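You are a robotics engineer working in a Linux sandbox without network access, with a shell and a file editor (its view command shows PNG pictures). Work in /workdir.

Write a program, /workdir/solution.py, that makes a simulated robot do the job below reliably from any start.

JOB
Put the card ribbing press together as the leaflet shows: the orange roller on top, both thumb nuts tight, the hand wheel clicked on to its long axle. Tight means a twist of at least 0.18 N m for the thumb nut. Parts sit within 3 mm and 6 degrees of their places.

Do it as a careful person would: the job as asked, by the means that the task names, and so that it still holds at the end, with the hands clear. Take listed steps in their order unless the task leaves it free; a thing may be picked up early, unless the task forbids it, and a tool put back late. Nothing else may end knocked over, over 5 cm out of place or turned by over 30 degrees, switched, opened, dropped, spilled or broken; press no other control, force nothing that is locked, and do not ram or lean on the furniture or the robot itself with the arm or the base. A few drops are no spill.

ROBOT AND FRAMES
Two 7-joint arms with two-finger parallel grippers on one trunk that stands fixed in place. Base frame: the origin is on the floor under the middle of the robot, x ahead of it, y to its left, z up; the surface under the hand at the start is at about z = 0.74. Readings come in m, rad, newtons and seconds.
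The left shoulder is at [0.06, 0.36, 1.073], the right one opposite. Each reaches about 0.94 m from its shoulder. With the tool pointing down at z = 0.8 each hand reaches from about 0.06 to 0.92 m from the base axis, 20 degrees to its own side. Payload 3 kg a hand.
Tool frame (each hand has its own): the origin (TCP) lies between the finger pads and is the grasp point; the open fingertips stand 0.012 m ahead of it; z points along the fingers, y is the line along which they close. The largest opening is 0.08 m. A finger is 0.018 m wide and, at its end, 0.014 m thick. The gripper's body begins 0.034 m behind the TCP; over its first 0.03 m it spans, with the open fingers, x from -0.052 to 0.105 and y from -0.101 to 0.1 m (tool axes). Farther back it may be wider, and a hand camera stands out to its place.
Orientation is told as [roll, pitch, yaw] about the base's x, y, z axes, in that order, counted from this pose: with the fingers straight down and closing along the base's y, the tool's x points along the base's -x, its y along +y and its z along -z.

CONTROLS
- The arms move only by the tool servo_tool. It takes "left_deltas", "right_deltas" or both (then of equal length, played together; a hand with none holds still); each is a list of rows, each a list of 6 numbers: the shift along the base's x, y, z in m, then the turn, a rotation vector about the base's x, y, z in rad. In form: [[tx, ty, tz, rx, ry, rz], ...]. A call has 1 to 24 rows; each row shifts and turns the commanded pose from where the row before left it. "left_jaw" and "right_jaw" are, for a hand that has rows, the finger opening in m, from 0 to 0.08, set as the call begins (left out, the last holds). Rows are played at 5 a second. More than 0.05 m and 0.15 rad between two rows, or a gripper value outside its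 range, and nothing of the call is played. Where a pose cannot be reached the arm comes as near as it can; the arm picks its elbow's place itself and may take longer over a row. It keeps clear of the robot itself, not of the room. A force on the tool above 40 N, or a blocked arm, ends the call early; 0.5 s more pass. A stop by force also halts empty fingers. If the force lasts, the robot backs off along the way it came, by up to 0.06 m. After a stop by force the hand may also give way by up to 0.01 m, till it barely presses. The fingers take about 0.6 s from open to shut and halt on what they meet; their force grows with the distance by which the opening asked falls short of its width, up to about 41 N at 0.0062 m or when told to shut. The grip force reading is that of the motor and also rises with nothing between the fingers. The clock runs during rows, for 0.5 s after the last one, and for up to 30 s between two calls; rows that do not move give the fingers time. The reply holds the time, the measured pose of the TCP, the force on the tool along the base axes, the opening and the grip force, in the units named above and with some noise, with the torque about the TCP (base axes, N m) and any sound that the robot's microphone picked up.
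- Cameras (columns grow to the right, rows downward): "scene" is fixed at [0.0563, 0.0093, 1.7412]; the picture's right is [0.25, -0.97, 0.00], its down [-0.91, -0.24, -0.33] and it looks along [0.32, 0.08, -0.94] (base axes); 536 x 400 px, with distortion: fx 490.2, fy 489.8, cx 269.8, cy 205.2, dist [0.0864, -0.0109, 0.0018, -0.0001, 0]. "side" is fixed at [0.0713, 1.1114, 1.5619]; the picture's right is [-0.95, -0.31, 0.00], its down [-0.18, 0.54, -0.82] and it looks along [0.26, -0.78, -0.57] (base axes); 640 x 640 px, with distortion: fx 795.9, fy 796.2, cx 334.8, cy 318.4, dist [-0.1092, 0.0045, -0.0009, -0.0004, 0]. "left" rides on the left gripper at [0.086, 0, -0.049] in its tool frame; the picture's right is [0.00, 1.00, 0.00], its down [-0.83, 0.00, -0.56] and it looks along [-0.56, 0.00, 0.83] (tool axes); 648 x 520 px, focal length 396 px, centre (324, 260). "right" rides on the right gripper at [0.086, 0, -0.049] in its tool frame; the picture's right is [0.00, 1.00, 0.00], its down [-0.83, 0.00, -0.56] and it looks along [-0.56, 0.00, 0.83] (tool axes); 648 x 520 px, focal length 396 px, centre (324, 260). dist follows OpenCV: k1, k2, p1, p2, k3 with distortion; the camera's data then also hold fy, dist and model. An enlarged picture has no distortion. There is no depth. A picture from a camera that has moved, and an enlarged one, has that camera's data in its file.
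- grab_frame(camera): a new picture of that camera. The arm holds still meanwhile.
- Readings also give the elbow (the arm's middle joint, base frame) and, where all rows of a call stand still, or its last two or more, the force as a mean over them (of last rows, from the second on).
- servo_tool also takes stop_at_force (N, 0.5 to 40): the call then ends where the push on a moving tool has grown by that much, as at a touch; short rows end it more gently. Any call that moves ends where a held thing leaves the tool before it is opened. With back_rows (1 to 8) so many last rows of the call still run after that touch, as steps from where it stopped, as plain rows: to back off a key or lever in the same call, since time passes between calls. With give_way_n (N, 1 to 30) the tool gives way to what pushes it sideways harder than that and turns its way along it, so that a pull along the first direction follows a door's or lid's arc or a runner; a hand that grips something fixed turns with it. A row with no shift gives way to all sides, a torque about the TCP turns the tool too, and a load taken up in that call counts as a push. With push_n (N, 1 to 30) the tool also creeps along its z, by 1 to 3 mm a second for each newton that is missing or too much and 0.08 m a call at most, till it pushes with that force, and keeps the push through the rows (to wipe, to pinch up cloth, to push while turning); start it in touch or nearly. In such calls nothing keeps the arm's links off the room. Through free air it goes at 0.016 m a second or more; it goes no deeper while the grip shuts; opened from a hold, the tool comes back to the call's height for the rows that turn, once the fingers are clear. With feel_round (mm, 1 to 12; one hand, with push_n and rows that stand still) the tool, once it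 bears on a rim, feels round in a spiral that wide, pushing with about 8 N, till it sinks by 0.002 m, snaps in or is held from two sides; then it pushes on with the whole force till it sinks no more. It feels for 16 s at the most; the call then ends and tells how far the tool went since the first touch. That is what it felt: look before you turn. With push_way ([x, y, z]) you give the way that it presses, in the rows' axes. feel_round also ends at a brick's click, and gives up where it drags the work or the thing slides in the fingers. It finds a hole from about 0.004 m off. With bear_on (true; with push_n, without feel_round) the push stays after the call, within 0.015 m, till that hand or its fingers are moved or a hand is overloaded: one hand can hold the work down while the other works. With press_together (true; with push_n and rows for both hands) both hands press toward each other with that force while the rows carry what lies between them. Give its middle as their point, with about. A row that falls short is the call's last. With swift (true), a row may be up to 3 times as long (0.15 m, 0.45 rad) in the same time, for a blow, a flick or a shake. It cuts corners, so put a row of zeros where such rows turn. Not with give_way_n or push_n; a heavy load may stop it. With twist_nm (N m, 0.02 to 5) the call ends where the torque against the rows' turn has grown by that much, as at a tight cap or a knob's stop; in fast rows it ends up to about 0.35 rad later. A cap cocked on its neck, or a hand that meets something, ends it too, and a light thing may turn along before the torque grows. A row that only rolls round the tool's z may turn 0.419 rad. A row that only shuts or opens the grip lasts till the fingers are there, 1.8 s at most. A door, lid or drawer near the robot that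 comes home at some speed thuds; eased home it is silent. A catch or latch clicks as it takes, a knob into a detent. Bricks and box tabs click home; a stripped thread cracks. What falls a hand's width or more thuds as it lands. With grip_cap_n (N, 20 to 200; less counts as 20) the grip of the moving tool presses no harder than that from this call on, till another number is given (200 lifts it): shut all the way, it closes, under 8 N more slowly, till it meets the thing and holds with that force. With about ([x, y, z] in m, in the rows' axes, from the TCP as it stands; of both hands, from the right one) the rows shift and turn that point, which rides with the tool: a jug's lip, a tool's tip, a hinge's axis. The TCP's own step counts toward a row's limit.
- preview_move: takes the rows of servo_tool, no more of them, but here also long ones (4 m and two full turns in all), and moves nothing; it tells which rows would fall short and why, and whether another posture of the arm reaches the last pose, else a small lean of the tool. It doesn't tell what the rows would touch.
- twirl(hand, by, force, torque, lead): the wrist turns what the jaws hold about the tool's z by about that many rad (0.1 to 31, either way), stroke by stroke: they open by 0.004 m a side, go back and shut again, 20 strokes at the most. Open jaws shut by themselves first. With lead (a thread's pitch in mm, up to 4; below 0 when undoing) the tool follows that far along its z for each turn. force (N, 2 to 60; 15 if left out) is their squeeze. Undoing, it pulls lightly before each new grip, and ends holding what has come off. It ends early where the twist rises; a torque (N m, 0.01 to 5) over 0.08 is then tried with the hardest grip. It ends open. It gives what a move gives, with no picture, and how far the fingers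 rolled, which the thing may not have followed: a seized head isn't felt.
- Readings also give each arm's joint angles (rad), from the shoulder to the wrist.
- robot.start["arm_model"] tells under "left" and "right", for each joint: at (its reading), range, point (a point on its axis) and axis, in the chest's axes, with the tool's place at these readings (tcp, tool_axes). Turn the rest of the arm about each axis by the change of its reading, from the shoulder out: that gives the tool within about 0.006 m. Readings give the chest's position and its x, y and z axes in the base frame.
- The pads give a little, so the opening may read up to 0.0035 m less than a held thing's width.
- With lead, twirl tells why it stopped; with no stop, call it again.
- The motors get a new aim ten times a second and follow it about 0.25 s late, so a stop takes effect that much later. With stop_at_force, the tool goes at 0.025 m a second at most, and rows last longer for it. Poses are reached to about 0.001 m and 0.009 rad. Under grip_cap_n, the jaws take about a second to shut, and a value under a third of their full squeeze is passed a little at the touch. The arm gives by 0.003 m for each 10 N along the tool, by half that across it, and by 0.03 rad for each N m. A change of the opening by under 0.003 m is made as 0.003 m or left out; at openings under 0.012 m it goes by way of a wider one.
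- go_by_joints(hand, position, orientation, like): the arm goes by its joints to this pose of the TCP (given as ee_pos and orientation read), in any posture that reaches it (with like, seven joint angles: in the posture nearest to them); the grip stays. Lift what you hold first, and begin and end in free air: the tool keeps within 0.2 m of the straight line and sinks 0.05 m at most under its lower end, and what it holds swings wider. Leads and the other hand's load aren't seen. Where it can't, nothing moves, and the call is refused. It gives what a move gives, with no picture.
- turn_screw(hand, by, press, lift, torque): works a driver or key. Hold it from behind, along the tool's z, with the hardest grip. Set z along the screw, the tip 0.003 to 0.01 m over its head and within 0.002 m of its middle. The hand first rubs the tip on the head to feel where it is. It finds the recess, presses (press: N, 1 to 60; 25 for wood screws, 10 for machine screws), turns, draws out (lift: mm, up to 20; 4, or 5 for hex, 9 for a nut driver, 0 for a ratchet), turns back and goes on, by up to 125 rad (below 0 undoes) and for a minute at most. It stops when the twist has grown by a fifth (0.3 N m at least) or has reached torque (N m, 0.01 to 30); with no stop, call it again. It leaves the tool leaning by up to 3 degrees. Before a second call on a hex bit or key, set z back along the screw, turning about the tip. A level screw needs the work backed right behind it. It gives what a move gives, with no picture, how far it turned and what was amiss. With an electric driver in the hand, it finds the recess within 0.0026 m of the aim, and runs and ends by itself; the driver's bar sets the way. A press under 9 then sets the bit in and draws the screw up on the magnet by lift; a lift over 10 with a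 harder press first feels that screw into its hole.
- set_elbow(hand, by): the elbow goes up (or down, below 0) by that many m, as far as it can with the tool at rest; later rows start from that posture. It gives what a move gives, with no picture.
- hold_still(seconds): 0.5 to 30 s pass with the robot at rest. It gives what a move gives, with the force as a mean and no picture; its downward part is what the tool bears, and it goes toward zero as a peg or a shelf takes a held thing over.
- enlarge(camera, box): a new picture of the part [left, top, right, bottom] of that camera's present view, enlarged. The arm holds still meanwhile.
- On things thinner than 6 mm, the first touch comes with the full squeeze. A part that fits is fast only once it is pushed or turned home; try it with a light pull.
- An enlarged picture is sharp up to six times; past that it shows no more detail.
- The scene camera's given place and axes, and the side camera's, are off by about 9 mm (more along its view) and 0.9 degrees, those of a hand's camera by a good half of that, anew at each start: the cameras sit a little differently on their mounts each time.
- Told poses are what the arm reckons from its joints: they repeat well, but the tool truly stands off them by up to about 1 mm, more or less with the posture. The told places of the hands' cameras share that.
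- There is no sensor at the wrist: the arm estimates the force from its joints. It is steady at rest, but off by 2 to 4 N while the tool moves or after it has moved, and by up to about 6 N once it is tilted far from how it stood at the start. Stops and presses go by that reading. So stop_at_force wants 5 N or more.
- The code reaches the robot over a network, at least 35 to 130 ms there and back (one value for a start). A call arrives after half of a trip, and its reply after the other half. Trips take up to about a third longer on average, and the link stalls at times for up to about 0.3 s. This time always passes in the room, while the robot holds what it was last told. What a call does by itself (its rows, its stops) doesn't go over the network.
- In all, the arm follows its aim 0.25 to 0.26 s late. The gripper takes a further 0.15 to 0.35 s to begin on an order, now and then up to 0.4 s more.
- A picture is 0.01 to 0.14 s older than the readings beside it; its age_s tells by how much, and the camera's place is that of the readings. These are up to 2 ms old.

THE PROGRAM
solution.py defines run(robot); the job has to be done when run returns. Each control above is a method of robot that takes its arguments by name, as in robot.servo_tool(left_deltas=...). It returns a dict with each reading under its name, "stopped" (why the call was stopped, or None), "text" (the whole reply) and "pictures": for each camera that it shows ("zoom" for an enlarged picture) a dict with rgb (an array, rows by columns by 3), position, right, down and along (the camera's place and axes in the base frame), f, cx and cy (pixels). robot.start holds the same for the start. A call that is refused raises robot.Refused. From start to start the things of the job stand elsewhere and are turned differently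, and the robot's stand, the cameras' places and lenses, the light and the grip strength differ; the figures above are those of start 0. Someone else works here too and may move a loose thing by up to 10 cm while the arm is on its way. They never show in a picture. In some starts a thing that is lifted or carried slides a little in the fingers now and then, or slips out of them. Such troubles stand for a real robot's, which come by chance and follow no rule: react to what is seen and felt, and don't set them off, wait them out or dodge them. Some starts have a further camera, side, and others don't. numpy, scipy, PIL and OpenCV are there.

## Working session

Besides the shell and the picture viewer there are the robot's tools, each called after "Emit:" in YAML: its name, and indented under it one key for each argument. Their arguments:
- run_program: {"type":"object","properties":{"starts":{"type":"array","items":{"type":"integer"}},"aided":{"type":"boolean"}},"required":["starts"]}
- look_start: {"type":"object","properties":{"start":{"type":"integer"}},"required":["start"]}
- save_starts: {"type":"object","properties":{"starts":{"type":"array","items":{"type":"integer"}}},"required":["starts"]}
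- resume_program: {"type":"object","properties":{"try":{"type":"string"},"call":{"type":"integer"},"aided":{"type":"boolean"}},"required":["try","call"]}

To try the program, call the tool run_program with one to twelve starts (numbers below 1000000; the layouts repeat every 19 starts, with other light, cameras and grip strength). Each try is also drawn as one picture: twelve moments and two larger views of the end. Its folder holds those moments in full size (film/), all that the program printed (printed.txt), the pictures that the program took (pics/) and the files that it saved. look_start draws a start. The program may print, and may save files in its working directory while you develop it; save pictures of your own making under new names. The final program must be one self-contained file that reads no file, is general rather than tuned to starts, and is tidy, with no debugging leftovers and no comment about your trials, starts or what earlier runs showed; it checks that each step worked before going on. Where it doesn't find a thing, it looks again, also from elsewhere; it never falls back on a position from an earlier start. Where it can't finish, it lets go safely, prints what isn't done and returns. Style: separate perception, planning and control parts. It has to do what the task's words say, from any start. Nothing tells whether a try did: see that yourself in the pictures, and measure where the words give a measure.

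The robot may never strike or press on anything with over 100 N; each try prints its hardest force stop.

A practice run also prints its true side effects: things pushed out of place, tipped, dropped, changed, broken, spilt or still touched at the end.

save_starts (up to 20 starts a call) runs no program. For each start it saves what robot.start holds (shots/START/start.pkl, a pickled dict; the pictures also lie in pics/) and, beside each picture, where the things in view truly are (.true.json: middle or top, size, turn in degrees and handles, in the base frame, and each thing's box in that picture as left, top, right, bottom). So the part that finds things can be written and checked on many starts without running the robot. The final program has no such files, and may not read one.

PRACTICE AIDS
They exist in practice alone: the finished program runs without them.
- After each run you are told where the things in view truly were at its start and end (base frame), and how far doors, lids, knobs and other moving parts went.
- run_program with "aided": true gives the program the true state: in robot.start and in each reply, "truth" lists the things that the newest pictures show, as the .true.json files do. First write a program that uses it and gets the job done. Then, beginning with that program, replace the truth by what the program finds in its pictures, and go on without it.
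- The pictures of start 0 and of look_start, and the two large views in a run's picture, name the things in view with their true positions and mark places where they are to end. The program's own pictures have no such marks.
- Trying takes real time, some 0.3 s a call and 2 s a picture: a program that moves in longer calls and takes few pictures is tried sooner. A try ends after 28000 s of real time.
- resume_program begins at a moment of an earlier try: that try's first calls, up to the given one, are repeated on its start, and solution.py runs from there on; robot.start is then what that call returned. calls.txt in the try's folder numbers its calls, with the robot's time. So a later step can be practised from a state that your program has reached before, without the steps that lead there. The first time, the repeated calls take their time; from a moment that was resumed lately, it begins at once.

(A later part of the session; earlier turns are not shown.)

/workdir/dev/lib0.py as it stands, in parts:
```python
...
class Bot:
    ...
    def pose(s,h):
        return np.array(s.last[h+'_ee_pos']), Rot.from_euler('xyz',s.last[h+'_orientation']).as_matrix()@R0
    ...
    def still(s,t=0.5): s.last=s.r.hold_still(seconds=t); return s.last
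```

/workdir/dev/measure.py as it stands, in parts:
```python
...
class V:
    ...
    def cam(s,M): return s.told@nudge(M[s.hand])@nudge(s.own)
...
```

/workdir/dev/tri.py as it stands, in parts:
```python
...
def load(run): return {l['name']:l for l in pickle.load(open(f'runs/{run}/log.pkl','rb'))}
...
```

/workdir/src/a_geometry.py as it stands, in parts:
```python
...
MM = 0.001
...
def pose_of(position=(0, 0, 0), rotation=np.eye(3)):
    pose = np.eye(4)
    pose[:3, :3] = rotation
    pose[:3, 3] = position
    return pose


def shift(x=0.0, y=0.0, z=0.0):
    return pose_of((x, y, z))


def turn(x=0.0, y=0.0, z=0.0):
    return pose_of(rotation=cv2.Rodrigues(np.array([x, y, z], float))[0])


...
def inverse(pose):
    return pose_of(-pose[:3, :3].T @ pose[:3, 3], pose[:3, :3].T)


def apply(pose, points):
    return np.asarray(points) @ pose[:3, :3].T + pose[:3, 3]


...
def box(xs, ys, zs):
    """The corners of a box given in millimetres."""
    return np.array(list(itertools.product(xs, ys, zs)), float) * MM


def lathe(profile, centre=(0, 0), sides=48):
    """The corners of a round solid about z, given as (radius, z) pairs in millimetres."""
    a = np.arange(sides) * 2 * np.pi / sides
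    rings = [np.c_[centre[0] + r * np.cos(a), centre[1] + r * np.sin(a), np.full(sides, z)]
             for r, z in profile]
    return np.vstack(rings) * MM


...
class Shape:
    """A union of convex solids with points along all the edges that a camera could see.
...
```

Emit:
run_program:
  starts: [4,5,8,10,12,16,17,7,13,3]
  aided: true

```text
start 4: the program ran to its end; ended at 16 s after 31 calls; force stops 0; side effects: none; picture: runs/006_start4/film.png
truly, at the start (base frame, m): press frame middle [0.598, -0.055, 0.802], turned 87.0 degrees; bearing block middle [0.717, 0.367, 0.763], turned 14.0 degrees; bearing block middle [0.557, 0.144, 0.763], turned 158.0 degrees; bearing block middle [0.553, 0.345, 0.763], turned 167.0 degrees; bearing block middle [0.648, 0.334, 0.763], turned -173.0 degrees; ribbed roller middle [0.507, 0.275, 0.765], turned 1.0 degrees; ribbed roller middle [0.519, -0.274, 0.765], turned 7.0 degrees; feed platform middle [0.679, 0.215, 0.777], turned 74.0 degrees; feed platform middle [0.755, -0.354, 0.776], turned -40.0 degrees; top plate middle [0.461, 0.057, 0.756], turned 88.0 degrees; thumb nut middle [0.462, 0.206, 0.755], turned -123.0 degrees; thumb nut middle [0.432, -0.251, 0.755], turned -113.0 degrees; hand wheel middle [0.605, -0.323, 0.776], turned -91.0 degrees; ribbing press leaflet middle [0.906, 0.051, 0.873], turned -89.0 degrees; black project board middle [0.568, 0.007, 0.751], turned -89.0 degrees; folded teal t-shirt middle [0.745, -0.582, 0.771], turned -89.0 degrees
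truly, at the end (base frame, m): press frame middle [0.598, -0.055, 0.802], turned 87.0 degrees; bearing block middle [0.717, 0.367, 0.763], turned 14.0 degrees; bearing block middle [0.557, 0.144, 0.763], turned 158.0 degrees; bearing block middle [0.553, 0.345, 0.763], turned 167.0 degrees; bearing block middle [0.648, 0.334, 0.763], turned -173.0 degrees; ribbed roller middle [0.507, 0.275, 0.765], turned 1.0 degrees; ribbed roller middle [0.519, -0.274, 0.765], turned 7.0 degrees; feed platform middle [0.679, 0.215, 0.777], turned 74.0 degrees; feed platform middle [0.755, -0.354, 0.776], turned -40.0 degrees; top plate middle [0.461, 0.057, 0.756], turned 88.0 degrees; thumb nut middle [0.462, 0.206, 0.755], turned -123.0 degrees; thumb nut middle [0.432, -0.251, 0.755], turned -113.0 degrees; hand wheel middle [0.605, -0.323, 0.776], turned -91.0 degrees

start 5: the program ran to its end; ended at 12 s after 31 calls; force stops 0; side effects: none; picture: runs/006_start5/film.png
truly, at the start (base frame, m): press frame middle [0.556, 0.056, 0.802], turned -2.0 degrees; bearing block middle [0.394, 0.25, 0.763], turned 170.0 degrees; bearing block middle [0.571, 0.543, 0.76], turned -13.0 degrees; bearing block middle [0.442, 0.234, 0.763], turned 136.0 degrees; bearing block middle [0.275, 0.159, 0.753], turned 161.0 degrees; ribbed roller middle [0.42, 0.37, 0.765], turned 1.0 degrees; ribbed roller middle [0.42, -0.179, 0.765], turned 6.0 degrees; feed platform middle [0.345, 0.367, 0.777], turned -115.0 degrees; feed platform middle [0.519, -0.153, 0.777], turned -167.0 degrees; top plate middle [0.389, 0.052, 0.756], turned 86.0 degrees; thumb nut middle [0.502, 0.472, 0.755], turned -90.0 degrees; thumb nut middle [0.312, -0.103, 0.755], turned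 179.0 degrees; hand wheel middle [0.505, -0.23, 0.776], turned -92.0 degrees; black project board middle [0.475, 0.1, 0.751], turned -90.0 degrees; folded teal t-shirt middle [0.646, -0.482, 0.771], turned -89.0 degrees; ribbing press leaflet middle [0.792, 0.155, 0.873], turned -92.0 degrees
truly, at the end (base frame, m): press frame middle [0.556, 0.056, 0.802], turned -2.0 degrees; bearing block middle [0.394, 0.25, 0.763], turned 170.0 degrees; bearing block middle [0.571, 0.543, 0.76], turned -13.0 degrees; bearing block middle [0.442, 0.234, 0.763], turned 136.0 degrees; bearing block middle [0.275, 0.159, 0.753], turned 161.0 degrees; ribbed roller middle [0.42, 0.37, 0.765], turned 1.0 degrees; ribbed roller middle [0.42, -0.179, 0.765], turned 6.0 degrees; feed platform middle [0.345, 0.367, 0.777], turned -115.0 degrees; feed platform middle [0.519, -0.153, 0.777], turned -167.0 degrees; top plate middle [0.389, 0.052, 0.756], turned 86.0 degrees; thumb nut middle [0.502, 0.472, 0.755], turned -90.0 degrees; thumb nut middle [0.312, -0.103, 0.755], turned 179.0 degrees; hand wheel middle [0.505, -0.23, 0.776], turned -92.0 degrees

start 8: the program ran to its end; ended at 15 s after 31 calls; force stops 0; side effects: none; picture: runs/006_start8/film.png
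truly, at the start (base frame, m): press frame middle [0.702, -0.114, 0.802], turned -101.0 degrees; bearing block middle [0.756, 0.13, 0.763], turned -140.0 degrees; bearing block middle [0.496, 0.198, 0.763], turned 12.0 degrees; bearing block middle [0.471, -0.024, 0.763], turned -138.0 degrees; bearing block middle [0.498, 0.049, 0.763], turned -103.0 degrees; ribbed roller middle [0.57, 0.22, 0.765], turned 2.0 degrees; ribbed roller middle [0.57, -0.329, 0.765], turned 8.0 degrees; feed platform middle [0.741, 0.323, 0.777], turned -155.0 degrees; feed platform middle [0.741, -0.311, 0.777], turned 159.0 degrees; top plate middle [0.513, -0.123, 0.753], turned -178.0 degrees; thumb nut middle [0.446, -0.196, 0.749], turned -109.0 degrees; thumb nut middle [0.635, -0.296, 0.755], turned 94.0 degrees; hand wheel middle [0.655, -0.38, 0.776], turned -92.0 degrees; black project board middle [0.625, -0.05, 0.751], turned -90.0 degrees; ribbing press leaflet middle [0.966, -0.078, 0.873], turned -94.0 degrees
truly, at the end (base frame, m): press frame middle [0.702, -0.114, 0.802], turned -101.0 degrees; bearing block middle [0.756, 0.13, 0.763], turned -140.0 degrees; bearing block middle [0.496, 0.198, 0.763], turned 12.0 degrees; bearing block middle [0.471, -0.024, 0.763], turned -138.0 degrees; bearing block middle [0.498, 0.049, 0.763], turned -103.0 degrees; ribbed roller middle [0.57, 0.22, 0.765], turned 2.0 degrees; ribbed roller middle [0.57, -0.329, 0.765], turned 8.0 degrees; feed platform middle [0.741, 0.323, 0.777], turned -155.0 degrees; feed platform middle [0.741, -0.311, 0.777], turned 159.0 degrees; top plate middle [0.513, -0.123, 0.753], turned -178.0 degrees; thumb nut middle [0.446, -0.196, 0.749], turned -109.0 degrees; thumb nut middle [0.635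, -0.296, 0.755], turned 94.0 degrees; hand wheel middle [0.655, -0.38, 0.776], turned -92.0 degrees

start 10: the program ran to its end; ended at 12 s after 31 calls; force stops 0; side effects: none; picture: runs/006_start10/film.png
truly, at the start (base frame, m): press frame middle [0.507, 0.114, 0.802], turned 74.0 degrees; bearing block middle [0.24, 0.154, 0.758], turned 161.0 degrees; bearing block middle [0.485, 0.304, 0.763], turned -31.0 degrees; bearing block middle [0.583, 0.252, 0.763], turned 179.0 degrees; bearing block middle [0.324, 0.235, 0.763], turned -130.0 degrees; ribbed roller middle [0.37, 0.37, 0.765], turned -1.0 degrees; ribbed roller middle [0.37, -0.179, 0.765], turned 3.0 degrees; feed platform middle [0.487, 0.477, 0.777], turned 68.0 degrees; feed platform middle [0.289, -0.124, 0.777], turned 55.0 degrees; top plate middle [0.335, 0.1, 0.756], turned -90.0 degrees; thumb nut middle [0.571, 0.444, 0.755], turned -69.0 degrees; thumb nut middle [0.248, 0.015, 0.751], turned 116.0 degrees; hand wheel middle [0.455, -0.23, 0.776], turned -90.0 degrees; ribbing press leaflet middle [0.758, 0.098, 0.873], turned -101.0 degrees; black project board middle [0.425, 0.1, 0.751], turned -90.0 degrees; folded teal t-shirt middle [0.595, -0.482, 0.771], turned -89.0 degrees
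truly, at the end (base frame, m): press frame middle [0.507, 0.114, 0.802], turned 74.0 degrees; bearing block middle [0.24, 0.154, 0.758], turned 161.0 degrees; bearing block middle [0.485, 0.304, 0.763], turned -31.0 degrees; bearing block middle [0.583, 0.252, 0.763], turned 179.0 degrees; bearing block middle [0.324, 0.235, 0.763], turned -130.0 degrees; ribbed roller middle [0.37, 0.37, 0.765], turned -1.0 degrees; ribbed roller middle [0.37, -0.179, 0.765], turned 3.0 degrees; feed platform middle [0.487, 0.477, 0.777], turned 68.0 degrees; feed platform middle [0.289, -0.124, 0.777], turned 55.0 degrees; top plate middle [0.335, 0.1, 0.756], turned -90.0 degrees; thumb nut middle [0.571, 0.444, 0.755], turned -69.0 degrees; thumb nut middle [0.248, 0.015, 0.751], turned 116.0 degrees; hand wheel middle [0.455, -0.23, 0.776], turned -90.0 degrees

start 12: the program ran to its end; ended at 14 s after 31 calls; force stops 0; side effects: none; picture: runs/006_start12/film.png
truly, at the start (base frame, m): press frame middle [0.595, -0.219, 0.802], turned -89.0 degrees; bearing block middle [0.343, 0.102, 0.759], turned 88.0 degrees; bearing block middle [0.594, 0.192, 0.763], turned 70.0 degrees; bearing block middle [0.52, 0.335, 0.763], turned 27.0 degrees; bearing block middle [0.673, 0.305, 0.763], turned -124.0 degrees; ribbed roller middle [0.473, 0.24, 0.765], turned 4.0 degrees; ribbed roller middle [0.47, -0.309, 0.765], turned 9.0 degrees; feed platform middle [0.602, 0.122, 0.777], turned -9.0 degrees; feed platform middle [0.745, -0.38, 0.761], turned 111.0 degrees; top plate middle [0.42, -0.015, 0.756], turned 60.0 degrees; thumb nut middle [0.382, 0.148, 0.755], turned -15.0 degrees; thumb nut middle [0.379, -0.228, 0.755], turned 27.0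 degrees; hand wheel middle [0.554, -0.361, 0.776], turned -92.0 degrees; ribbing press leaflet middle [0.818, -0.063, 0.873], turned -89.0 degrees; black project board middle [0.526, -0.031, 0.751], turned -90.0 degrees
truly, at the end (base frame, m): press frame middle [0.595, -0.219, 0.802], turned -89.0 degrees; bearing block middle [0.343, 0.102, 0.759], turned 88.0 degrees; bearing block middle [0.594, 0.192, 0.763], turned 70.0 degrees; bearing block middle [0.52, 0.335, 0.763], turned 27.0 degrees; bearing block middle [0.673, 0.305, 0.763], turned -124.0 degrees; ribbed roller middle [0.473, 0.24, 0.765], turned 4.0 degrees; ribbed roller middle [0.47, -0.309, 0.765], turned 9.0 degrees; feed platform middle [0.602, 0.122, 0.777], turned -9.0 degrees; feed platform middle [0.745, -0.38, 0.761], turned 111.0 degrees; top plate middle [0.42, -0.015, 0.756], turned 60.0 degrees; thumb nut middle [0.382, 0.148, 0.755], turned -15.0 degrees; thumb nut middle [0.379, -0.228, 0.755], turned 27.0 degrees; hand wheel middle [0.554, -0.361, 0.776], turned -92.0 degrees

start 16: the program ran to its end; ended at 14 s after 31 calls; force stops 0; side effects: none; picture: runs/006_start16/film.png
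truly, at the start (base frame, m): press frame middle [0.593, 0.072, 0.802], turned 8.0 degrees; bearing block middle [0.71, 0.429, 0.759], turned 94.0 degrees; bearing block middle [0.52, 0.426, 0.763], turned 1.0 degrees; bearing block middle [0.538, 0.246, 0.763], turned -168.0 degrees; bearing block middle [0.632, 0.254, 0.763], turned 11.0 degrees; ribbed roller middle [0.47, 0.37, 0.765], turned 1.0 degrees; ribbed roller middle [0.47, -0.179, 0.765], turned 5.0 degrees; feed platform middle [0.585, 0.569, 0.761], turned 9.0 degrees; feed platform middle [0.601, -0.141, 0.777], turned 87.0 degrees; top plate middle [0.435, 0.1, 0.756], turned -90.0 degrees; thumb nut middle [0.357, -0.057, 0.755], turned 131.0 degrees; thumb nut middle [0.396, -0.201, 0.755], turned 113.0 degrees; hand wheel middle [0.555, -0.23, 0.776], turned -92.0 degrees; ribbing press leaflet middle [0.827, 0.117, 0.873], turned -89.0 degrees; black project board middle [0.525, 0.1, 0.751], turned -90.0 degrees; folded teal t-shirt middle [0.696, -0.482, 0.771], turned -89.0 degrees
truly, at the end (base frame, m): press frame middle [0.593, 0.072, 0.802], turned 8.0 degrees; bearing block middle [0.71, 0.429, 0.759], turned 94.0 degrees; bearing block middle [0.52, 0.426, 0.763], turned 1.0 degrees; bearing block middle [0.538, 0.246, 0.763], turned -168.0 degrees; bearing block middle [0.632, 0.254, 0.763], turned 11.0 degrees; ribbed roller middle [0.47, 0.37, 0.765], turned 1.0 degrees; ribbed roller middle [0.47, -0.179, 0.765], turned 5.0 degrees; feed platform middle [0.585, 0.569, 0.761], turned 9.0 degrees; feed platform middle [0.601, -0.141, 0.777], turned 87.0 degrees; top plate middle [0.435, 0.1, 0.756], turned -90.0 degrees; thumb nut middle [0.357, -0.057, 0.755], turned 131.0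 degrees; thumb nut middle [0.396, -0.201, 0.755], turned 113.0 degrees; hand wheel middle [0.555, -0.23, 0.776], turned -92.0 degrees

start 17: the program ran to its end; ended at 12 s after 31 calls; force stops 0; side effects: none; picture: runs/006_start17/film.png
truly, at the start (base frame, m): press frame middle [0.547, 0.057, 0.802], turned -70.0 degrees; bearing block middle [0.465, 0.409, 0.763], turned 84.0 degrees; bearing block middle [0.289, 0.221, 0.759], turned 137.0 degrees; bearing block middle [0.675, 0.288, 0.753], turned 162.0 degrees; bearing block middle [0.656, 0.402, 0.76], turned -69.0 degrees; ribbed roller middle [0.42, 0.32, 0.765], turned -1.0 degrees; ribbed roller middle [0.42, -0.229, 0.765], turned 3.0 degrees; feed platform middle [0.571, 0.479, 0.777], turned -73.0 degrees; feed platform middle [0.616, -0.218, 0.777], turned -179.0 degrees; top plate middle [0.377, 0.071, 0.756], turned 83.0 degrees; thumb nut middle [0.586, 0.267, 0.755], turned 125.0 degrees; thumb nut middle [0.353, -0.22, 0.755], turned -2.0 degrees; hand wheel middle [0.505, -0.28, 0.776], turned -92.0 degrees; black project board middle [0.475, 0.05, 0.751], turned -90.0 degrees; ribbing press leaflet middle [0.809, 0.006, 0.873], turned -84.0 degrees; folded teal t-shirt middle [0.646, -0.532, 0.771], turned -89.0 degrees
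truly, at the end (base frame, m): press frame middle [0.547, 0.057, 0.802], turned -70.0 degrees; bearing block middle [0.465, 0.409, 0.763], turned 84.0 degrees; bearing block middle [0.289, 0.221, 0.759], turned 137.0 degrees; bearing block middle [0.675, 0.288, 0.753], turned 162.0 degrees; bearing block middle [0.656, 0.402, 0.76], turned -69.0 degrees; ribbed roller middle [0.42, 0.32, 0.765], turned -1.0 degrees; ribbed roller middle [0.42, -0.229, 0.765], turned 3.0 degrees; feed platform middle [0.571, 0.479, 0.777], turned -73.0 degrees; feed platform middle [0.616, -0.218, 0.777], turned -179.0 degrees; top plate middle [0.377, 0.071, 0.756], turned 83.0 degrees; thumb nut middle [0.586, 0.267, 0.755], turned 125.0 degrees; thumb nut middle [0.353, -0.22, 0.755], turned -2.0 degrees; hand wheel middle [0.505, -0.28, 0.776], turned -92.0 degrees

start 7: the program ran to its end; ended at 16 s after 31 calls; force stops 0; side effects: none; picture: runs/006_start7/film.png
truly, at the start (base frame, m): press frame middle [0.73, -0.084, 0.802], turned -97.0 degrees; bearing block middle [0.608, 0.145, 0.763], turned 135.0 degrees; bearing block middle [0.518, 0.327, 0.763], turned 19.0 degrees; bearing block middle [0.713, 0.13, 0.763], turned 157.0 degrees; bearing block middle [0.532, 0.132, 0.763], turned -179.0 degrees; ribbed roller middle [0.574, 0.282, 0.765], turned 3.0 degrees; ribbed roller middle [0.575, -0.267, 0.765], turned 9.0 degrees; feed platform middle [0.766, 0.378, 0.777], turned -121.0 degrees; feed platform middle [0.756, -0.265, 0.777], turned 113.0 degrees; top plate middle [0.49, -0.226, 0.756], turned -69.0 degrees; thumb nut middle [0.642, 0.301, 0.755], turned 116.0 degrees; thumb nut middle [0.657, -0.384, 0.755], turned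 -21.0 degrees; hand wheel middle [0.66, -0.318, 0.776], turned -91.0 degrees; black project board middle [0.629, 0.012, 0.751], turned -90.0 degrees; folded teal t-shirt middle [0.796, -0.582, 0.771], turned -89.0 degrees; folded teal t-shirt middle [0.799, -0.578, 0.75], turned -91.0 degrees
truly, at the end (base frame, m): press frame middle [0.73, -0.084, 0.802], turned -97.0 degrees; bearing block middle [0.608, 0.145, 0.763], turned 135.0 degrees; bearing block middle [0.518, 0.327, 0.763], turned 19.0 degrees; bearing block middle [0.713, 0.13, 0.763], turned 157.0 degrees; bearing block middle [0.532, 0.132, 0.763], turned -179.0 degrees; ribbed roller middle [0.574, 0.282, 0.765], turned 3.0 degrees; ribbed roller middle [0.575, -0.267, 0.765], turned 9.0 degrees; feed platform middle [0.766, 0.378, 0.777], turned -121.0 degrees; feed platform middle [0.756, -0.265, 0.777], turned 113.0 degrees; top plate middle [0.49, -0.226, 0.756], turned -69.0 degrees; thumb nut middle [0.642, 0.301, 0.755], turned 116.0 degrees; thumb nut middle [0.657, -0.384, 0.755], turned -21.0 degrees; hand wheel middle [0.66, -0.318, 0.776], turned -91.0 degrees

start 13: the program ran to its end; ended at 14 s after 31 calls; force stops 0; side effects: none; picture: runs/006_start13/film.png
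truly, at the start (base frame, m): press frame middle [0.623, -0.023, 0.802], turned 8.0 degrees; bearing block middle [0.595, 0.103, 0.763], turned -118.0 degrees; bearing block middle [0.44, 0.272, 0.763], turned 104.0 degrees; bearing block middle [0.625, 0.292, 0.763], turned 167.0 degrees; bearing block middle [0.571, 0.376, 0.763], turned -57.0 degrees; ribbed roller middle [0.52, 0.32, 0.765], turned 2.0 degrees; ribbed roller middle [0.52, -0.229, 0.765], turned 9.0 degrees; feed platform middle [0.737, 0.342, 0.777], turned -102.0 degrees; feed platform middle [0.738, -0.247, 0.777], turned 107.0 degrees; top plate middle [0.416, -0.032, 0.756], turned 82.0 degrees; thumb nut middle [0.577, 0.425, 0.755], turned -4.0 degrees; thumb nut middle [0.715, 0.093, 0.755], turned 80.0 degrees; hand wheel middle [0.605, -0.28, 0.776], turned -92.0 degrees; black project board middle [0.575, 0.05, 0.751], turned -90.0 degrees
truly, at the end (base frame, m): press frame middle [0.623, -0.023, 0.802], turned 8.0 degrees; bearing block middle [0.595, 0.103, 0.763], turned -118.0 degrees; bearing block middle [0.44, 0.272, 0.763], turned 104.0 degrees; bearing block middle [0.625, 0.292, 0.763], turned 167.0 degrees; bearing block middle [0.571, 0.376, 0.763], turned -57.0 degrees; ribbed roller middle [0.52, 0.32, 0.765], turned 2.0 degrees; ribbed roller middle [0.52, -0.229, 0.765], turned 9.0 degrees; feed platform middle [0.737, 0.342, 0.777], turned -102.0 degrees; feed platform middle [0.738, -0.247, 0.777], turned 107.0 degrees; top plate middle [0.416, -0.032, 0.756], turned 82.0 degrees; thumb nut middle [0.577, 0.425, 0.755], turned -4.0 degrees; thumb nut middle [0.715, 0.093, 0.755], turned 80.0 degrees; hand wheel middle [0.605, -0.28, 0.776], turned -92.0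 degrees

start 3: the program ran to its end; ended at 12 s after 31 calls; force stops 0; side effects: none; picture: runs/006_start3/film.png
truly, at the start (base frame, m): press frame middle [0.636, 0.051, 0.802], turned 73.0 degrees; bearing block middle [0.454, 0.126, 0.763], turned 48.0 degrees; bearing block middle [0.833, 0.344, 0.755], turned -26.0 degrees; bearing block middle [0.446, 0.261, 0.763], turned 17.0 degrees; bearing block middle [0.73, 0.246, 0.763], turned 170.0 degrees; ribbed roller middle [0.52, 0.27, 0.765], turned -3.0 degrees; ribbed roller middle [0.52, -0.279, 0.765], turned 4.0 degrees; feed platform middle [0.675, 0.421, 0.777], turned 81.0 degrees; feed platform middle [0.636, -0.412, 0.777], turned -178.0 degrees; top plate middle [0.485, 0.0, 0.756], turned -90.0 degrees; thumb nut middle [0.423, -0.037, 0.755], turned -97.0 degrees; thumb nut middle [0.645, -0.231, 0.755], turned -158.0 degrees; hand wheel middle [0.605, -0.33, 0.776], turned -91.0 degrees; black project board middle [0.575, 0.0, 0.751], turned -90.0 degrees; folded teal t-shirt middle [0.745, -0.582, 0.771], turned -89.0 degrees
truly, at the end (base frame, m): press frame middle [0.636, 0.051, 0.802], turned 73.0 degrees; bearing block middle [0.454, 0.126, 0.763], turned 48.0 degrees; bearing block middle [0.833, 0.344, 0.755], turned -26.0 degrees; bearing block middle [0.446, 0.261, 0.763], turned 17.0 degrees; bearing block middle [0.73, 0.246, 0.763], turned 170.0 degrees; ribbed roller middle [0.52, 0.27, 0.765], turned -3.0 degrees; ribbed roller middle [0.52, -0.279, 0.765], turned 4.0 degrees; feed platform middle [0.675, 0.421, 0.777], turned 81.0 degrees; feed platform middle [0.636, -0.412, 0.777], turned -178.0 degrees; top plate middle [0.485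, 0.0, 0.756], turned -90.0 degrees; thumb nut middle [0.423, -0.037, 0.755], turned -97.0 degrees; thumb nut middle [0.645, -0.231, 0.755], turned -158.0 degrees; hand wheel middle [0.605, -0.33, 0.776], turned -91.0 degrees
```

```bash
cd /workdir; python3 - <<'E'
import pickle,numpy as np,cv2
ims=[]
for s,n in ((5,'A_left'),(8,'A_right'),(10,'C_left'),(12,'C_right'),(16,'C_left'),(17,'C_left'),(7,'C_right'),(13,'C_left'),(3,'C_left')):
    L={l['name']:l for l in pickle.load(open(f'runs/006_start{s}/log.pkl','rb'))}
    im=L[n]['pic']['rgb'][::-1,::-1,::-1].copy(); cv2.putText(im,f'{s} {n}',(5,510),0,0.6,(0,255,255),1); ims.append(im)
cv2.imwrite('view/m.png',np.vstack([np.hstack(ims[i:i+3]) for i in range(0,9,3)]))
E
```

```text
(no output)
```

View /workdir/view/m.png

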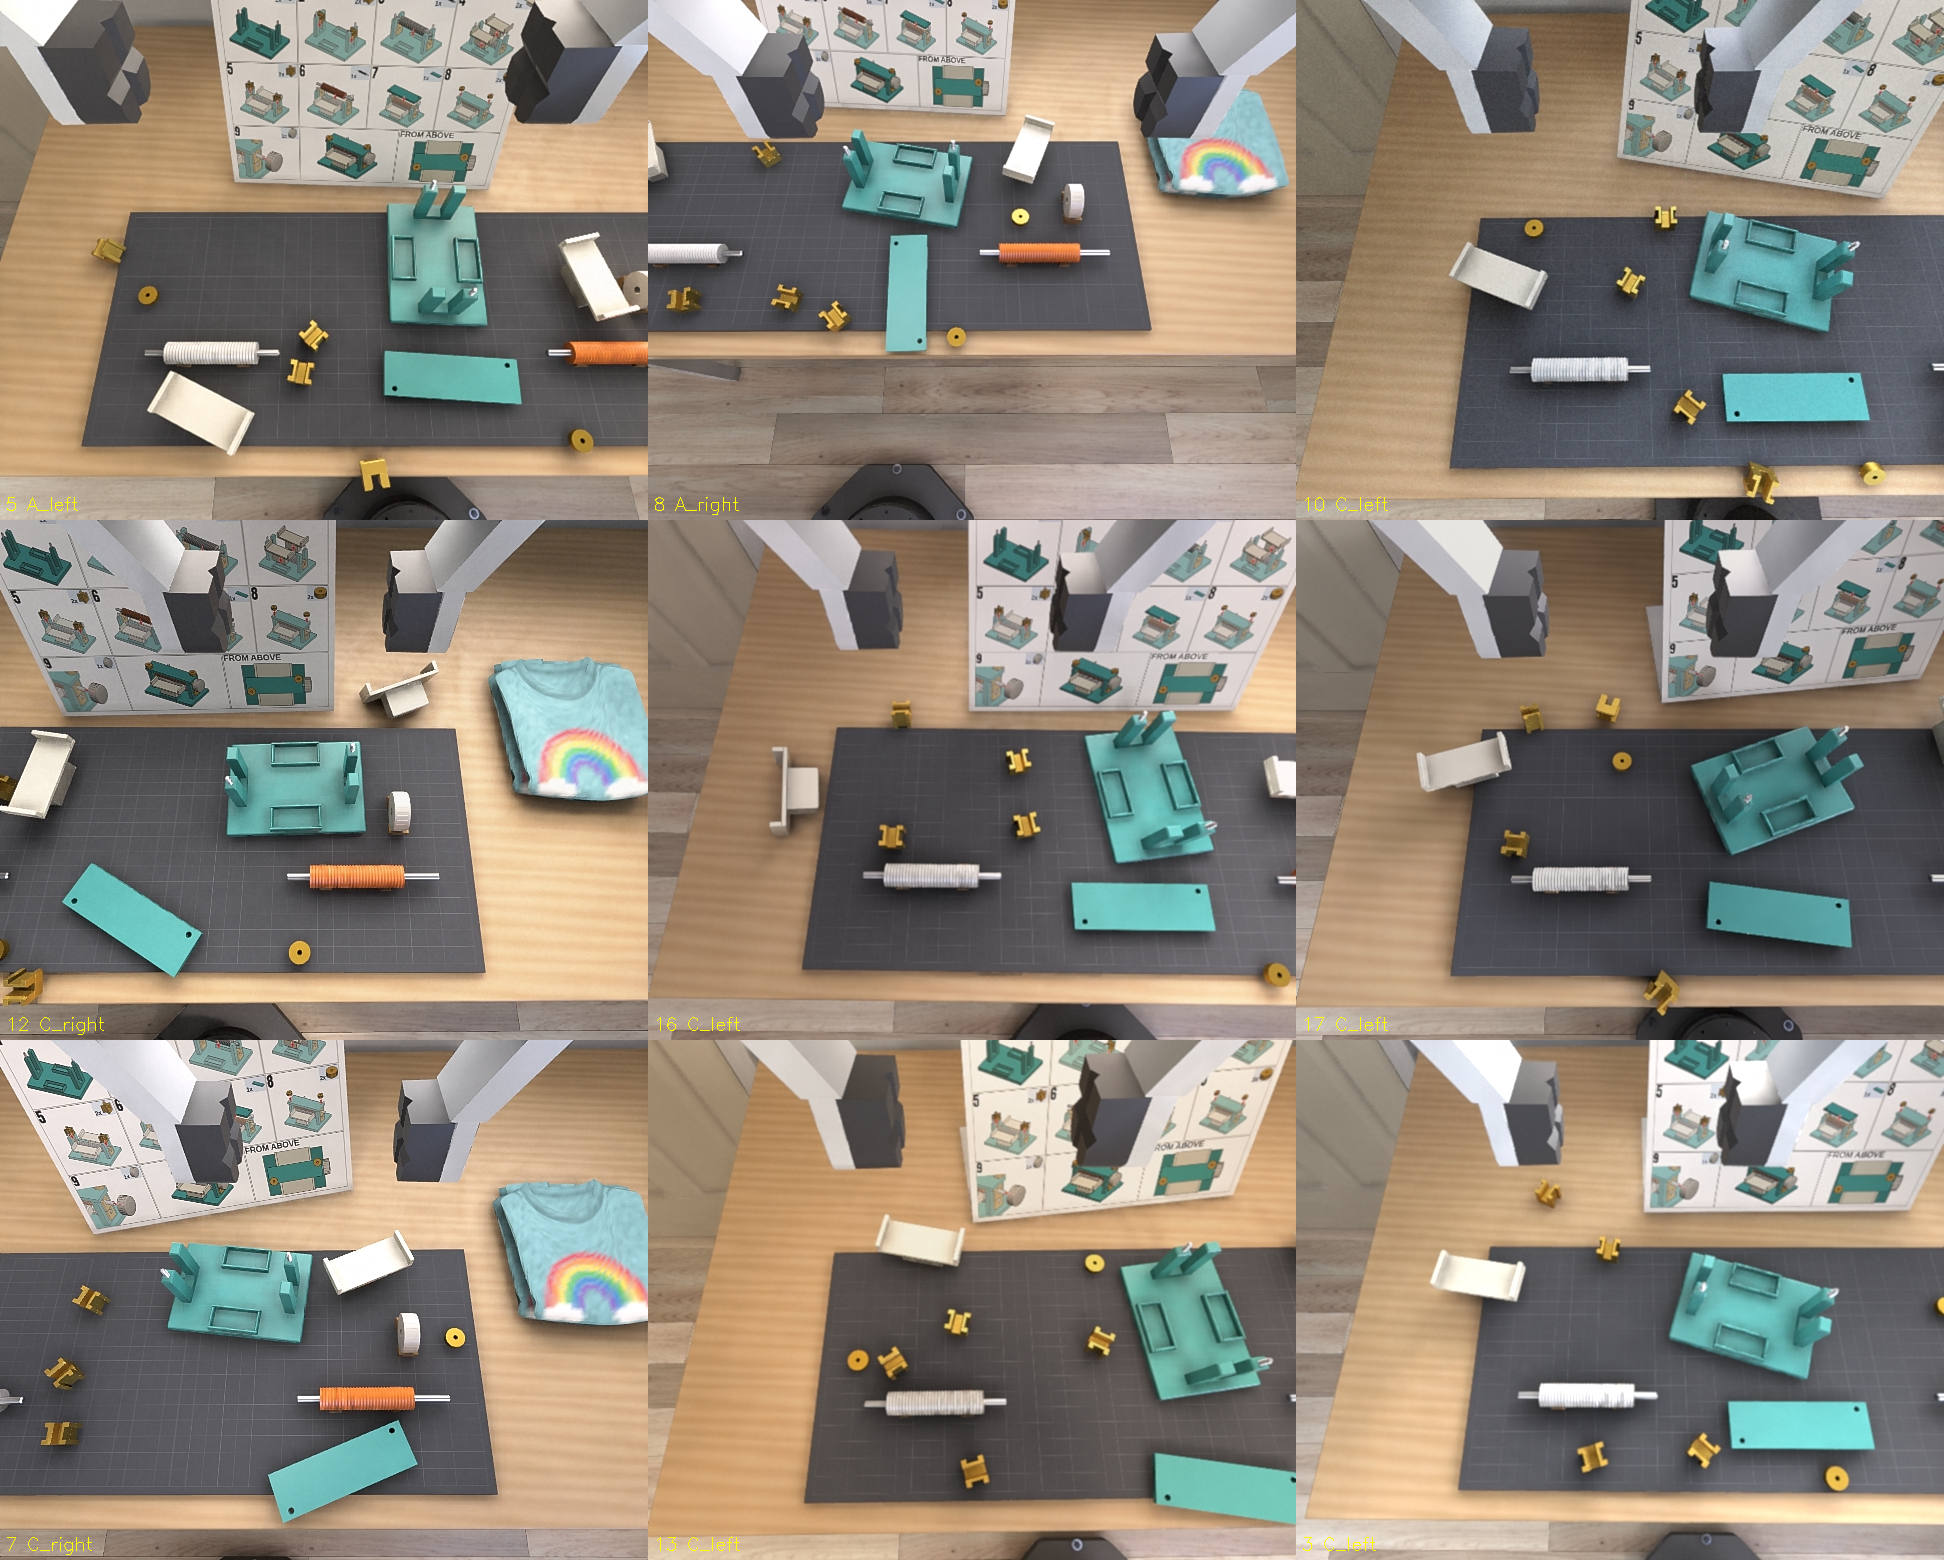

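```bash
cd /workdir; cat > src/b_models.py <<'E'


# ======================================================================================
# Models of the kit and of the hand (dimensions in millimetres)
# ======================================================================================

TABLE_HEIGHT = 0.74
BOARD_HALF = np.array([170, 430]) * MM
BOARD_THICKNESS = 8 * MM
MAT_THICKNESS = 1.2 * MM
HALF_TURN = turn(z=np.pi)
UP = np.array([0.0, 0.0, 1.0])


def prism(outline, ys):
    return np.array([(x, y, z) for x, z in outline for y in ys], float) * MM


def frame_shape():
    insets = [(3 * (1 - np.cos(a)), 3 * (1 - np.sin(a))) for a in np.linspace(0, np.pi / 2, 5)]
    base = np.vstack([box((i - 95, 95 - i), (i - 68, 68 - i), (2 + j, 14 - j)) for i, j in insets])
    half = [box((68, 82), (-10.5, 10.5), (14, 24)),
            lathe([(2.9, 90.5), (2.9, 106.2), (2.1, 107)], (75, 19.5), sides=16)]
    for s in (1, -1):
        half += [np.vstack([box((68, 82), (s * 10.5, s * 28.5), (14, 88.2)),
                            box((69.5, 80.5), (s * 12, s * 27), (90.5,))]),
                 box((-34.65, 34.65), (46.5 + s * 17.05, 46.5 + s * 15.3), (14, 22.1)),
                 box((s * 34.65, s * 32.9), (31.2, 61.8), (14, 22.1))]
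    return Shape([base] + half + [corners * (-1, -1, 1) for corners in half], spacing=3 * MM)


def block_shape():
    solids = []
    for xs, y in (((-7.6, 7.6), 10), ((7.6, 13), 15), ((-7.6, -13), 15)):
        solids.append(box(xs, (-y, y), (-15, -0.5)))
        solids += [np.vstack([box(xs, (s * 5.4, s * y), (-0.5, 12)), box(xs, (s * 7.2, s * y), (15,))])
                   for s in (1, -1)]
    return Shape(solids)


def platform_shape():
    walls = [box((s * 51.4, s * 57), (-24.9, 24.9), (15, 28.6)) for s in (1, -1)]
    return Shape([box((-30, 30), (-12.5, 12.5), (-29, 10.4)), box((-57, 57), (-24.9, 24.9), (10.4, 15))] + walls,
                 spacing=2 * MM)


def roller_shape(long_end):
    axles = [lathe([(4, s * 60), (4, s * (end - 1.2)), (2.8, s * end)], sides=24)
             for s, end in ((1, long_end), (-1, 90))]
    return Shape([lathe([(14.3, -60), (14.3, 60)])] + axles)


def plate_shape():
    return Shape([box((-88, 88), (-28, 28), (-2, 8))] + [box((s * 69, s * 81), (-9, 9), (-8, -2)) for s in (1, -1)],
                 holes=[(s * 75, s * 19.5, z, 3.65, up) for s in (1, -1) for z, up in ((8, 1), (-2, -1))],
                 spacing=2.5 * MM)


def nut_shape():
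    return Shape([lathe([(13.05, -3), (13.05, 7)]), lathe([(8, -7), (8, -3)], sides=32)],
                 holes=[(0, 0, 7, 3.35, 1), (0, 0, -7, 3.35, -1)], spacing=1.2 * MM)


def wheel_shape():
    profile = [(26.2, -11), (26.2, 7.7), (26, 8.5), (25.5, 9), (24.7, 9.3), (13, 10.6), (1, 11)]
    return Shape([lathe(profile)], holes=[(0, 0, -11, 5.35, -1)])


def finger_shape():
    """The finger on the tool's +y side, with its pad at y = 0."""
    tip = [(8.8, 8.2), (7.6, 10.5), (4.5, 11.85)]
    outline = [(s * x, z) for s in (1, -1) for x, z in [(8.8, -5.8)] + tip]
    solids = [prism(outline, (1.6, 9.5)), prism(outline, (9.52, 14.4)),
              np.vstack([box((-8.8, 8.8), (8.2, 15.4), (-5.8,)), box((-10.5, 10.5), (18, 25.3), (-23,))])]
    for s in (1, -1):
        corner = [(s * x, z) for x, z in tip]
        solids += [np.vstack([prism([(s * g, -5.8), (s * 8.8, -5.8), (s * g, 3 - g), (s * 8.8, 3 - g)], (y,))
                              for g, y in ((0, 1.6), (2.25, 0))]),
                   np.vstack([prism([(s * g, 11.85), (s * g, 3 + g), (s * 8.8, 3 + g)] + corner, (y,))
                              for g, y in ((0, 1.6), (2.25, 0))])]
    return Shape(solids, spacing=0.8 * MM)


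def surface_points(shape, spacing):
    """Points spread over the faces of a shape, for tests of clearance."""
    points = [shape.points]
    for solid in shape.solids:
        for a, b, c in solid.corners[solid.triangles]:
            n = int(max(np.linalg.norm(b - a), np.linalg.norm(c - a), np.linalg.norm(c - b)) / spacing) + 1
            i, j = np.triu_indices(n + 1)
            points.append(a + np.outer(i, b - a) / n + np.outer(n - j, c - a) / n)
    points = np.vstack(points)
    return points[np.unique(np.round(points / spacing), axis=0, return_index=True)[1]]


@dataclass(eq=False)
class Hold:
    """A way to take a part: where the middle of the pads goes and along which axis they close."""
    point: tuple
    axis: tuple
    width: float
    cost: float = 0.0
    for_seating: bool = True


@dataclass(eq=False)
class Kind:
    """A kind of thing. rests are the directions in it that can point up when it lies still."""
    name: str
    shape: Shape
    colour: str = ""
    count: int = 1
    round: bool = False
    rests: tuple = ((0, 0, 1),)
    holds: tuple = ()
    spacing: float = 3 * MM

    def __post_init__(self):
        self.cloud = surface_points(self.shape, self.spacing)


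ROLLER_HOLDS = (Hold((0, 0, 0), (0, 1, 0), 29),)
FRAME = Kind("press frame", frame_shape(), "teal", spacing=4 * MM)
BLOCK = Kind("bearing block", block_shape(), "brass", 4, rests=((0, 0, 1), (1, 0, 0), (0, 1, 0), (0, 0, -1)),
             holds=(Hold((0, 0, 7), (1, 0, 0), 26), Hold((0, 0, -5), (1, 0, 0), 26, 0.5, False),
                    *(Hold((x, 0, 0), (0, 1, 0), 30, 0.5, False) for x in (9, -9))))
PLATFORM = Kind("feed platform", platform_shape(), "white", 2, rests=((0, 0, 1), (0, 0.95, 0.31), (0, 0, -1)),
                holds=(Hold((0, 0, 14), (0, 1, 0), 50), Hold((0, 0, -19), (1, 0, 0), 60, 1.0, False),
                       *(Hold((x, y, 27), (1, 0, 0), 5.5, 1.0, False) for x in (54.2, -54.2) for y in (12, -12))))
GREY_ROLLER = Kind("grey roller", roller_shape(90), "white", round=True, rests=((1, 0, 0),), holds=ROLLER_HOLDS)
ORANGE_ROLLER = Kind("orange roller", roller_shape(108), "orange", round=True, rests=((1, 0, 0),),
                     holds=ROLLER_HOLDS)
PLATE = Kind("top plate", plate_shape(), "teal", rests=((0, 0, 1), (0, 0, -1)),
             holds=tuple(Hold((x, 0, 4.5), (0, 1, 0), 56, abs(x) / 15) for x in (0, 20, -20)))
NUT = Kind("thumb nut", nut_shape(), "brass", 2, round=True, rests=((0, 0, 1), (0.6, 0, 0.8), (0, 0, -1), (1, 0, 0)),
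           holds=(Hold((0, 0, 4.5), (0, 1, 0), 26), Hold((0, 0, 7), (0, 1, 0), 26, 1.0)))
WHEEL = Kind("hand wheel", wheel_shape(), "white", round=True, rests=((1, 0, 0), (0, 0, 1), (0, 0, -1)),
             holds=tuple(Hold((x, 0, z), (0, 1, 0), 52.4, cost) for x, z, cost in ((0, 0, 0), (3, 0, 0.3), (0, 4, 1))))
KIT = (FRAME, PLATE, ORANGE_ROLLER, PLATFORM, GREY_ROLLER, WHEEL, BLOCK, NUT)

# Things that only stand in the way. A cradle has the axes of the part in it, x pointing up.
BOARD = Kind("board", Shape([box((-170, 170), (-430, 430), (-1, 0))], spacing=8 * MM), spacing=50 * MM)
LEAFLET = Kind("leaflet", Shape([prism([(0, 2), (1, 1), (140, 264), (141, 263)], (-210, 210))], spacing=6 * MM),
               spacing=12 * MM)
ROLLER_CRADLE = Kind("cradle", Shape([box((-17, -6), (-18, 18), (s * 30, s * 47)) for s in (1, -1)]))
WHEEL_CRADLE = Kind("cradle", Shape([box((-28, -12), (s * 10, s * 28), (-12, 12)) for s in (1, -1)]))
CRADLES = {GREY_ROLLER: ROLLER_CRADLE, ORANGE_ROLLER: ROLLER_CRADLE, WHEEL: WHEEL_CRADLE}

# The hand, in the tool's axes.
FINGER = finger_shape()
PAD_MIDDLE = 3 * MM
WIDEST_OPENING = 0.08
POINTING_DOWN = pose_of(rotation=np.diag([-1.0, 1.0, -1.0]))
HAND_BODY = np.array([[(-21, -102, -98), (21, 102, -34.5)], [(-53, -19, -86), (-21, 19, -47)],
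                      [(66, -16, -86), (106, 16, -46)], [(21, -8, -102), (70, 8, -66)],
                      [(-55, -90, -290), (55, 90, -98)]]) * MM
FINGER_BODY = np.array([[(-8.8, 0, -6), (8.8, 14.5, 9)], [(-6, 0, 9), (6, 14.5, 12.2)],
                        [(-10, 8, -15), (10, 21, -6)], [(-10.5, 11, -35), (10.5, 26.5, -15)]]) * MM


def hand_boxes(opening):
    """The hand as boxes, each given by its lowest and its highest corner."""
    finger = FINGER_BODY + (0, opening / 2, 0)
    return np.vstack([finger, np.sort(finger * (1, -1, 1), axis=1), HAND_BODY])


def finger_poses(opening):
    return [shift(y=opening / 2), HALF_TURN @ shift(y=opening / 2)]


@dataclass(eq=False)
class Thing:
    kind: Kind
    pose: np.ndarray
    seat: np.ndarray = None  # its pose in the frame's axes, once it is built in

    @property
    def position(self):
        return self.pose[:3, 3]
E
python3 - <<'E'
import pickle,numpy as np,cv2,sys
sys.path.insert(0,'dev')
from measure import *
L=pickle.load(open('runs/002_start0/log.pkl','rb')); M=pickle.load(open('dev/M1.pkl','rb'))
v=V(L[0],'cam'); C=v.cam(M)
px=np.array([(247,1267),(1785,1265),(1908,144),(124,151)],float); uv=(np.array([2299,1499])-px)/4
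for H in (0.28,0.29,0.297,0.305):
    P=np.array([(0,.21,0),(0,-.21,0),(H,-.21,0),(H,.21,0)])
    K=np.array([[v.f,0,323.5],[0,v.f,259.5],[0,0,1]])
    ok,r,t=cv2.solvePnP(P,uv,K,None); T=C@pose_of(t.ravel(),cv2.Rodrigues(r)[0])
    print(H,np.abs(cv2.projectPoints(P,r,t,K,None)[0][:,0]-uv).max(),(apply(T,P)*1000).round(0).tolist())
for s in (3,4,5,7,8,10,12,13,16,17):
    L=pickle.load(open(f'runs/006_start{s}/log.pkl','rb')); th=L[0]['things']
    for l in L:
        if l['name'].startswith('C_'):
            v=V(l,'tool'); out=[]
            b=[t for t in th if 'board' in t['name']][0]['centre']; sg=1 if l['cam']=='left' else -1
            pts=[('wood',(b[0],b[1]+sg*0.53,.74)),('wood',(b[0]+0.2,b[1]+sg*0.3,.74))]+[(t['name'].split()[-1][:5],np.add(t['centre'],[0.008*('nut' in t['name']),0,0.008])) for t in th if t['name'].split()[-1] in('nut','platform','roller')]
            im=cv2.medianBlur(v.rgb,5); med=np.median(im[80:300,150:500].reshape(-1,3),0)
            f=lambda c:f"{c.max():.0f}/{np.log((c[0]+5.)/(c[1]+5.)):.2f}/{np.log((c[1]+5.)/(c[2]+5.)):.2f}"
            for n,p in pts:
                X=apply(inverse(v.told),p); u=(v.f*X[:2]/X[2]+v.c).astype(int)
                if 0<u[0]<648 and 0<u[1]<520 and n!='nut': out.append(n+' '+f(im[u[1],u[0]]))
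            print(s,l['cam'][0],'board',f(med),' '.join(out))
E
```

```text
0.28 6.977550924464879 [[658.0, 350.0, 766.0], [679.0, -70.0, 765.0], [827.0, -63.0, 1003.0], [806.0, 357.0, 1004.0]]
0.29 3.570399829310702 [[659.0, 350.0, 757.0], [680.0, -70.0, 756.0], [829.0, -63.0, 1004.0], [808.0, 357.0, 1005.0]]
0.297 1.1353172067746016 [[660.0, 350.0, 750.0], [681.0, -70.0, 749.0], [830.0, -62.0, 1006.0], [809.0, 357.0, 1006.0]]
0.305 2.1001954271948193 [[661.0, 350.0, 741.0], [682.0, -70.0, 741.0], [831.0, -62.0, 1007.0], [810.0, 357.0, 1007.0]]
3 l board 96/-0.02/-0.05 wood 213/0.18/0.26 wood 211/0.18/0.26 rolle 242/-0.01/-0.02 platf 255/0.00/0.04
3 r board 77/0.04/0.00 wood 178/0.23/0.28 wood 192/0.24/0.29 rolle 203/0.57/0.38 platf 245/0.04/0.07
4 l board 79/0.04/-0.02 wood 181/0.22/0.29 wood 194/0.20/0.25 rolle 206/0.02/-0.02 platf 243/0.01/0.05
4 r board 91/0.06/0.03 wood 220/0.25/0.32 wood 216/0.23/0.31 rolle 245/0.57/0.69 platf 244/0.07/0.13 platf 249/0.01/0.02
5 l board 89/0.02/0.00 wood 208/0.21/0.32 wood 219/0.19/0.28 rolle 252/0.03/0.06 platf 255/0.00/0.07
5 r board 79/-0.05/0.00 wood 182/0.21/0.28 wood 198/0.20/0.24 rolle 185/0.58/0.39 platf 234/0.00/0.02
7 l board 87/0.01/-0.03 wood 208/0.21/0.30 wood 225/0.19/0.26 rolle 227/0.03/0.02 platf 255/0.04/0.06
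7 r board 94/0.01/-0.05 wood 213/0.19/0.24 wood 242/0.14/0.20 rolle 239/0.57/0.61 platf 255/0.00/0.00
8 l board 89/0.01/-0.03 wood 199/0.21/0.29 wood 229/0.20/0.27 rolle 245/0.02/0.02 platf 255/0.01/0.06
8 r board 91/-0.01/-0.05 wood 207/0.18/0.23 wood 238/0.13/0.19 rolle 248/0.52/0.71 platf 254/0.01/-0.00
10 l board 86/-0.06/-0.09 wood 166/0.16/0.24 wood 174/0.16/0.20 rolle 202/-0.02/-0.04 platf 218/0.03/0.03
10 r board 95/0.02/-0.05 wood 217/0.20/0.23 wood 238/0.19/0.22 rolle 253/0.56/0.70 platf 255/0.04/0.04
12 l board 93/0.01/-0.03 wood 195/0.19/0.27 wood 226/0.17/0.22 rolle 222/0.03/0.01 platf 251/0.00/0.01
12 r board 98/-0.01/-0.02 wood 238/0.17/0.25 wood 85/0.20/0.26 rolle 235/0.53/0.52 platf 248/0.03/0.06 platf 204/0.04/0.08
13 l board 84/0.07/0.04 wood 205/0.25/0.35 wood 244/0.03/0.10 rolle 212/0.07/0.07 platf 243/0.03/0.10
13 r board 84/0.06/0.02 wood 192/0.22/0.30 wood 238/0.02/0.07 rolle 226/0.59/0.71 platf 237/0.02/0.07
16 l board 75/0.03/-0.03 wood 157/0.21/0.25 wood 190/0.20/0.24 rolle 203/0.02/-0.01 platf 193/0.06/0.06
16 r board 76/0.00/-0.04 wood 181/0.21/0.26 wood 189/0.18/0.23 rolle 182/0.61/0.64 platf 214/0.00/0.01
17 l board 69/-0.01/-0.07 wood 157/0.20/0.26 wood 158/0.19/0.23 rolle 184/0.02/0.00 platf 209/0.04/0.04
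17 r board 87/-0.06/-0.09 wood 157/0.15/0.20 wood 224/0.02/0.03 rolle 214/0.49/0.52 platf 237/-0.00/0.02
```

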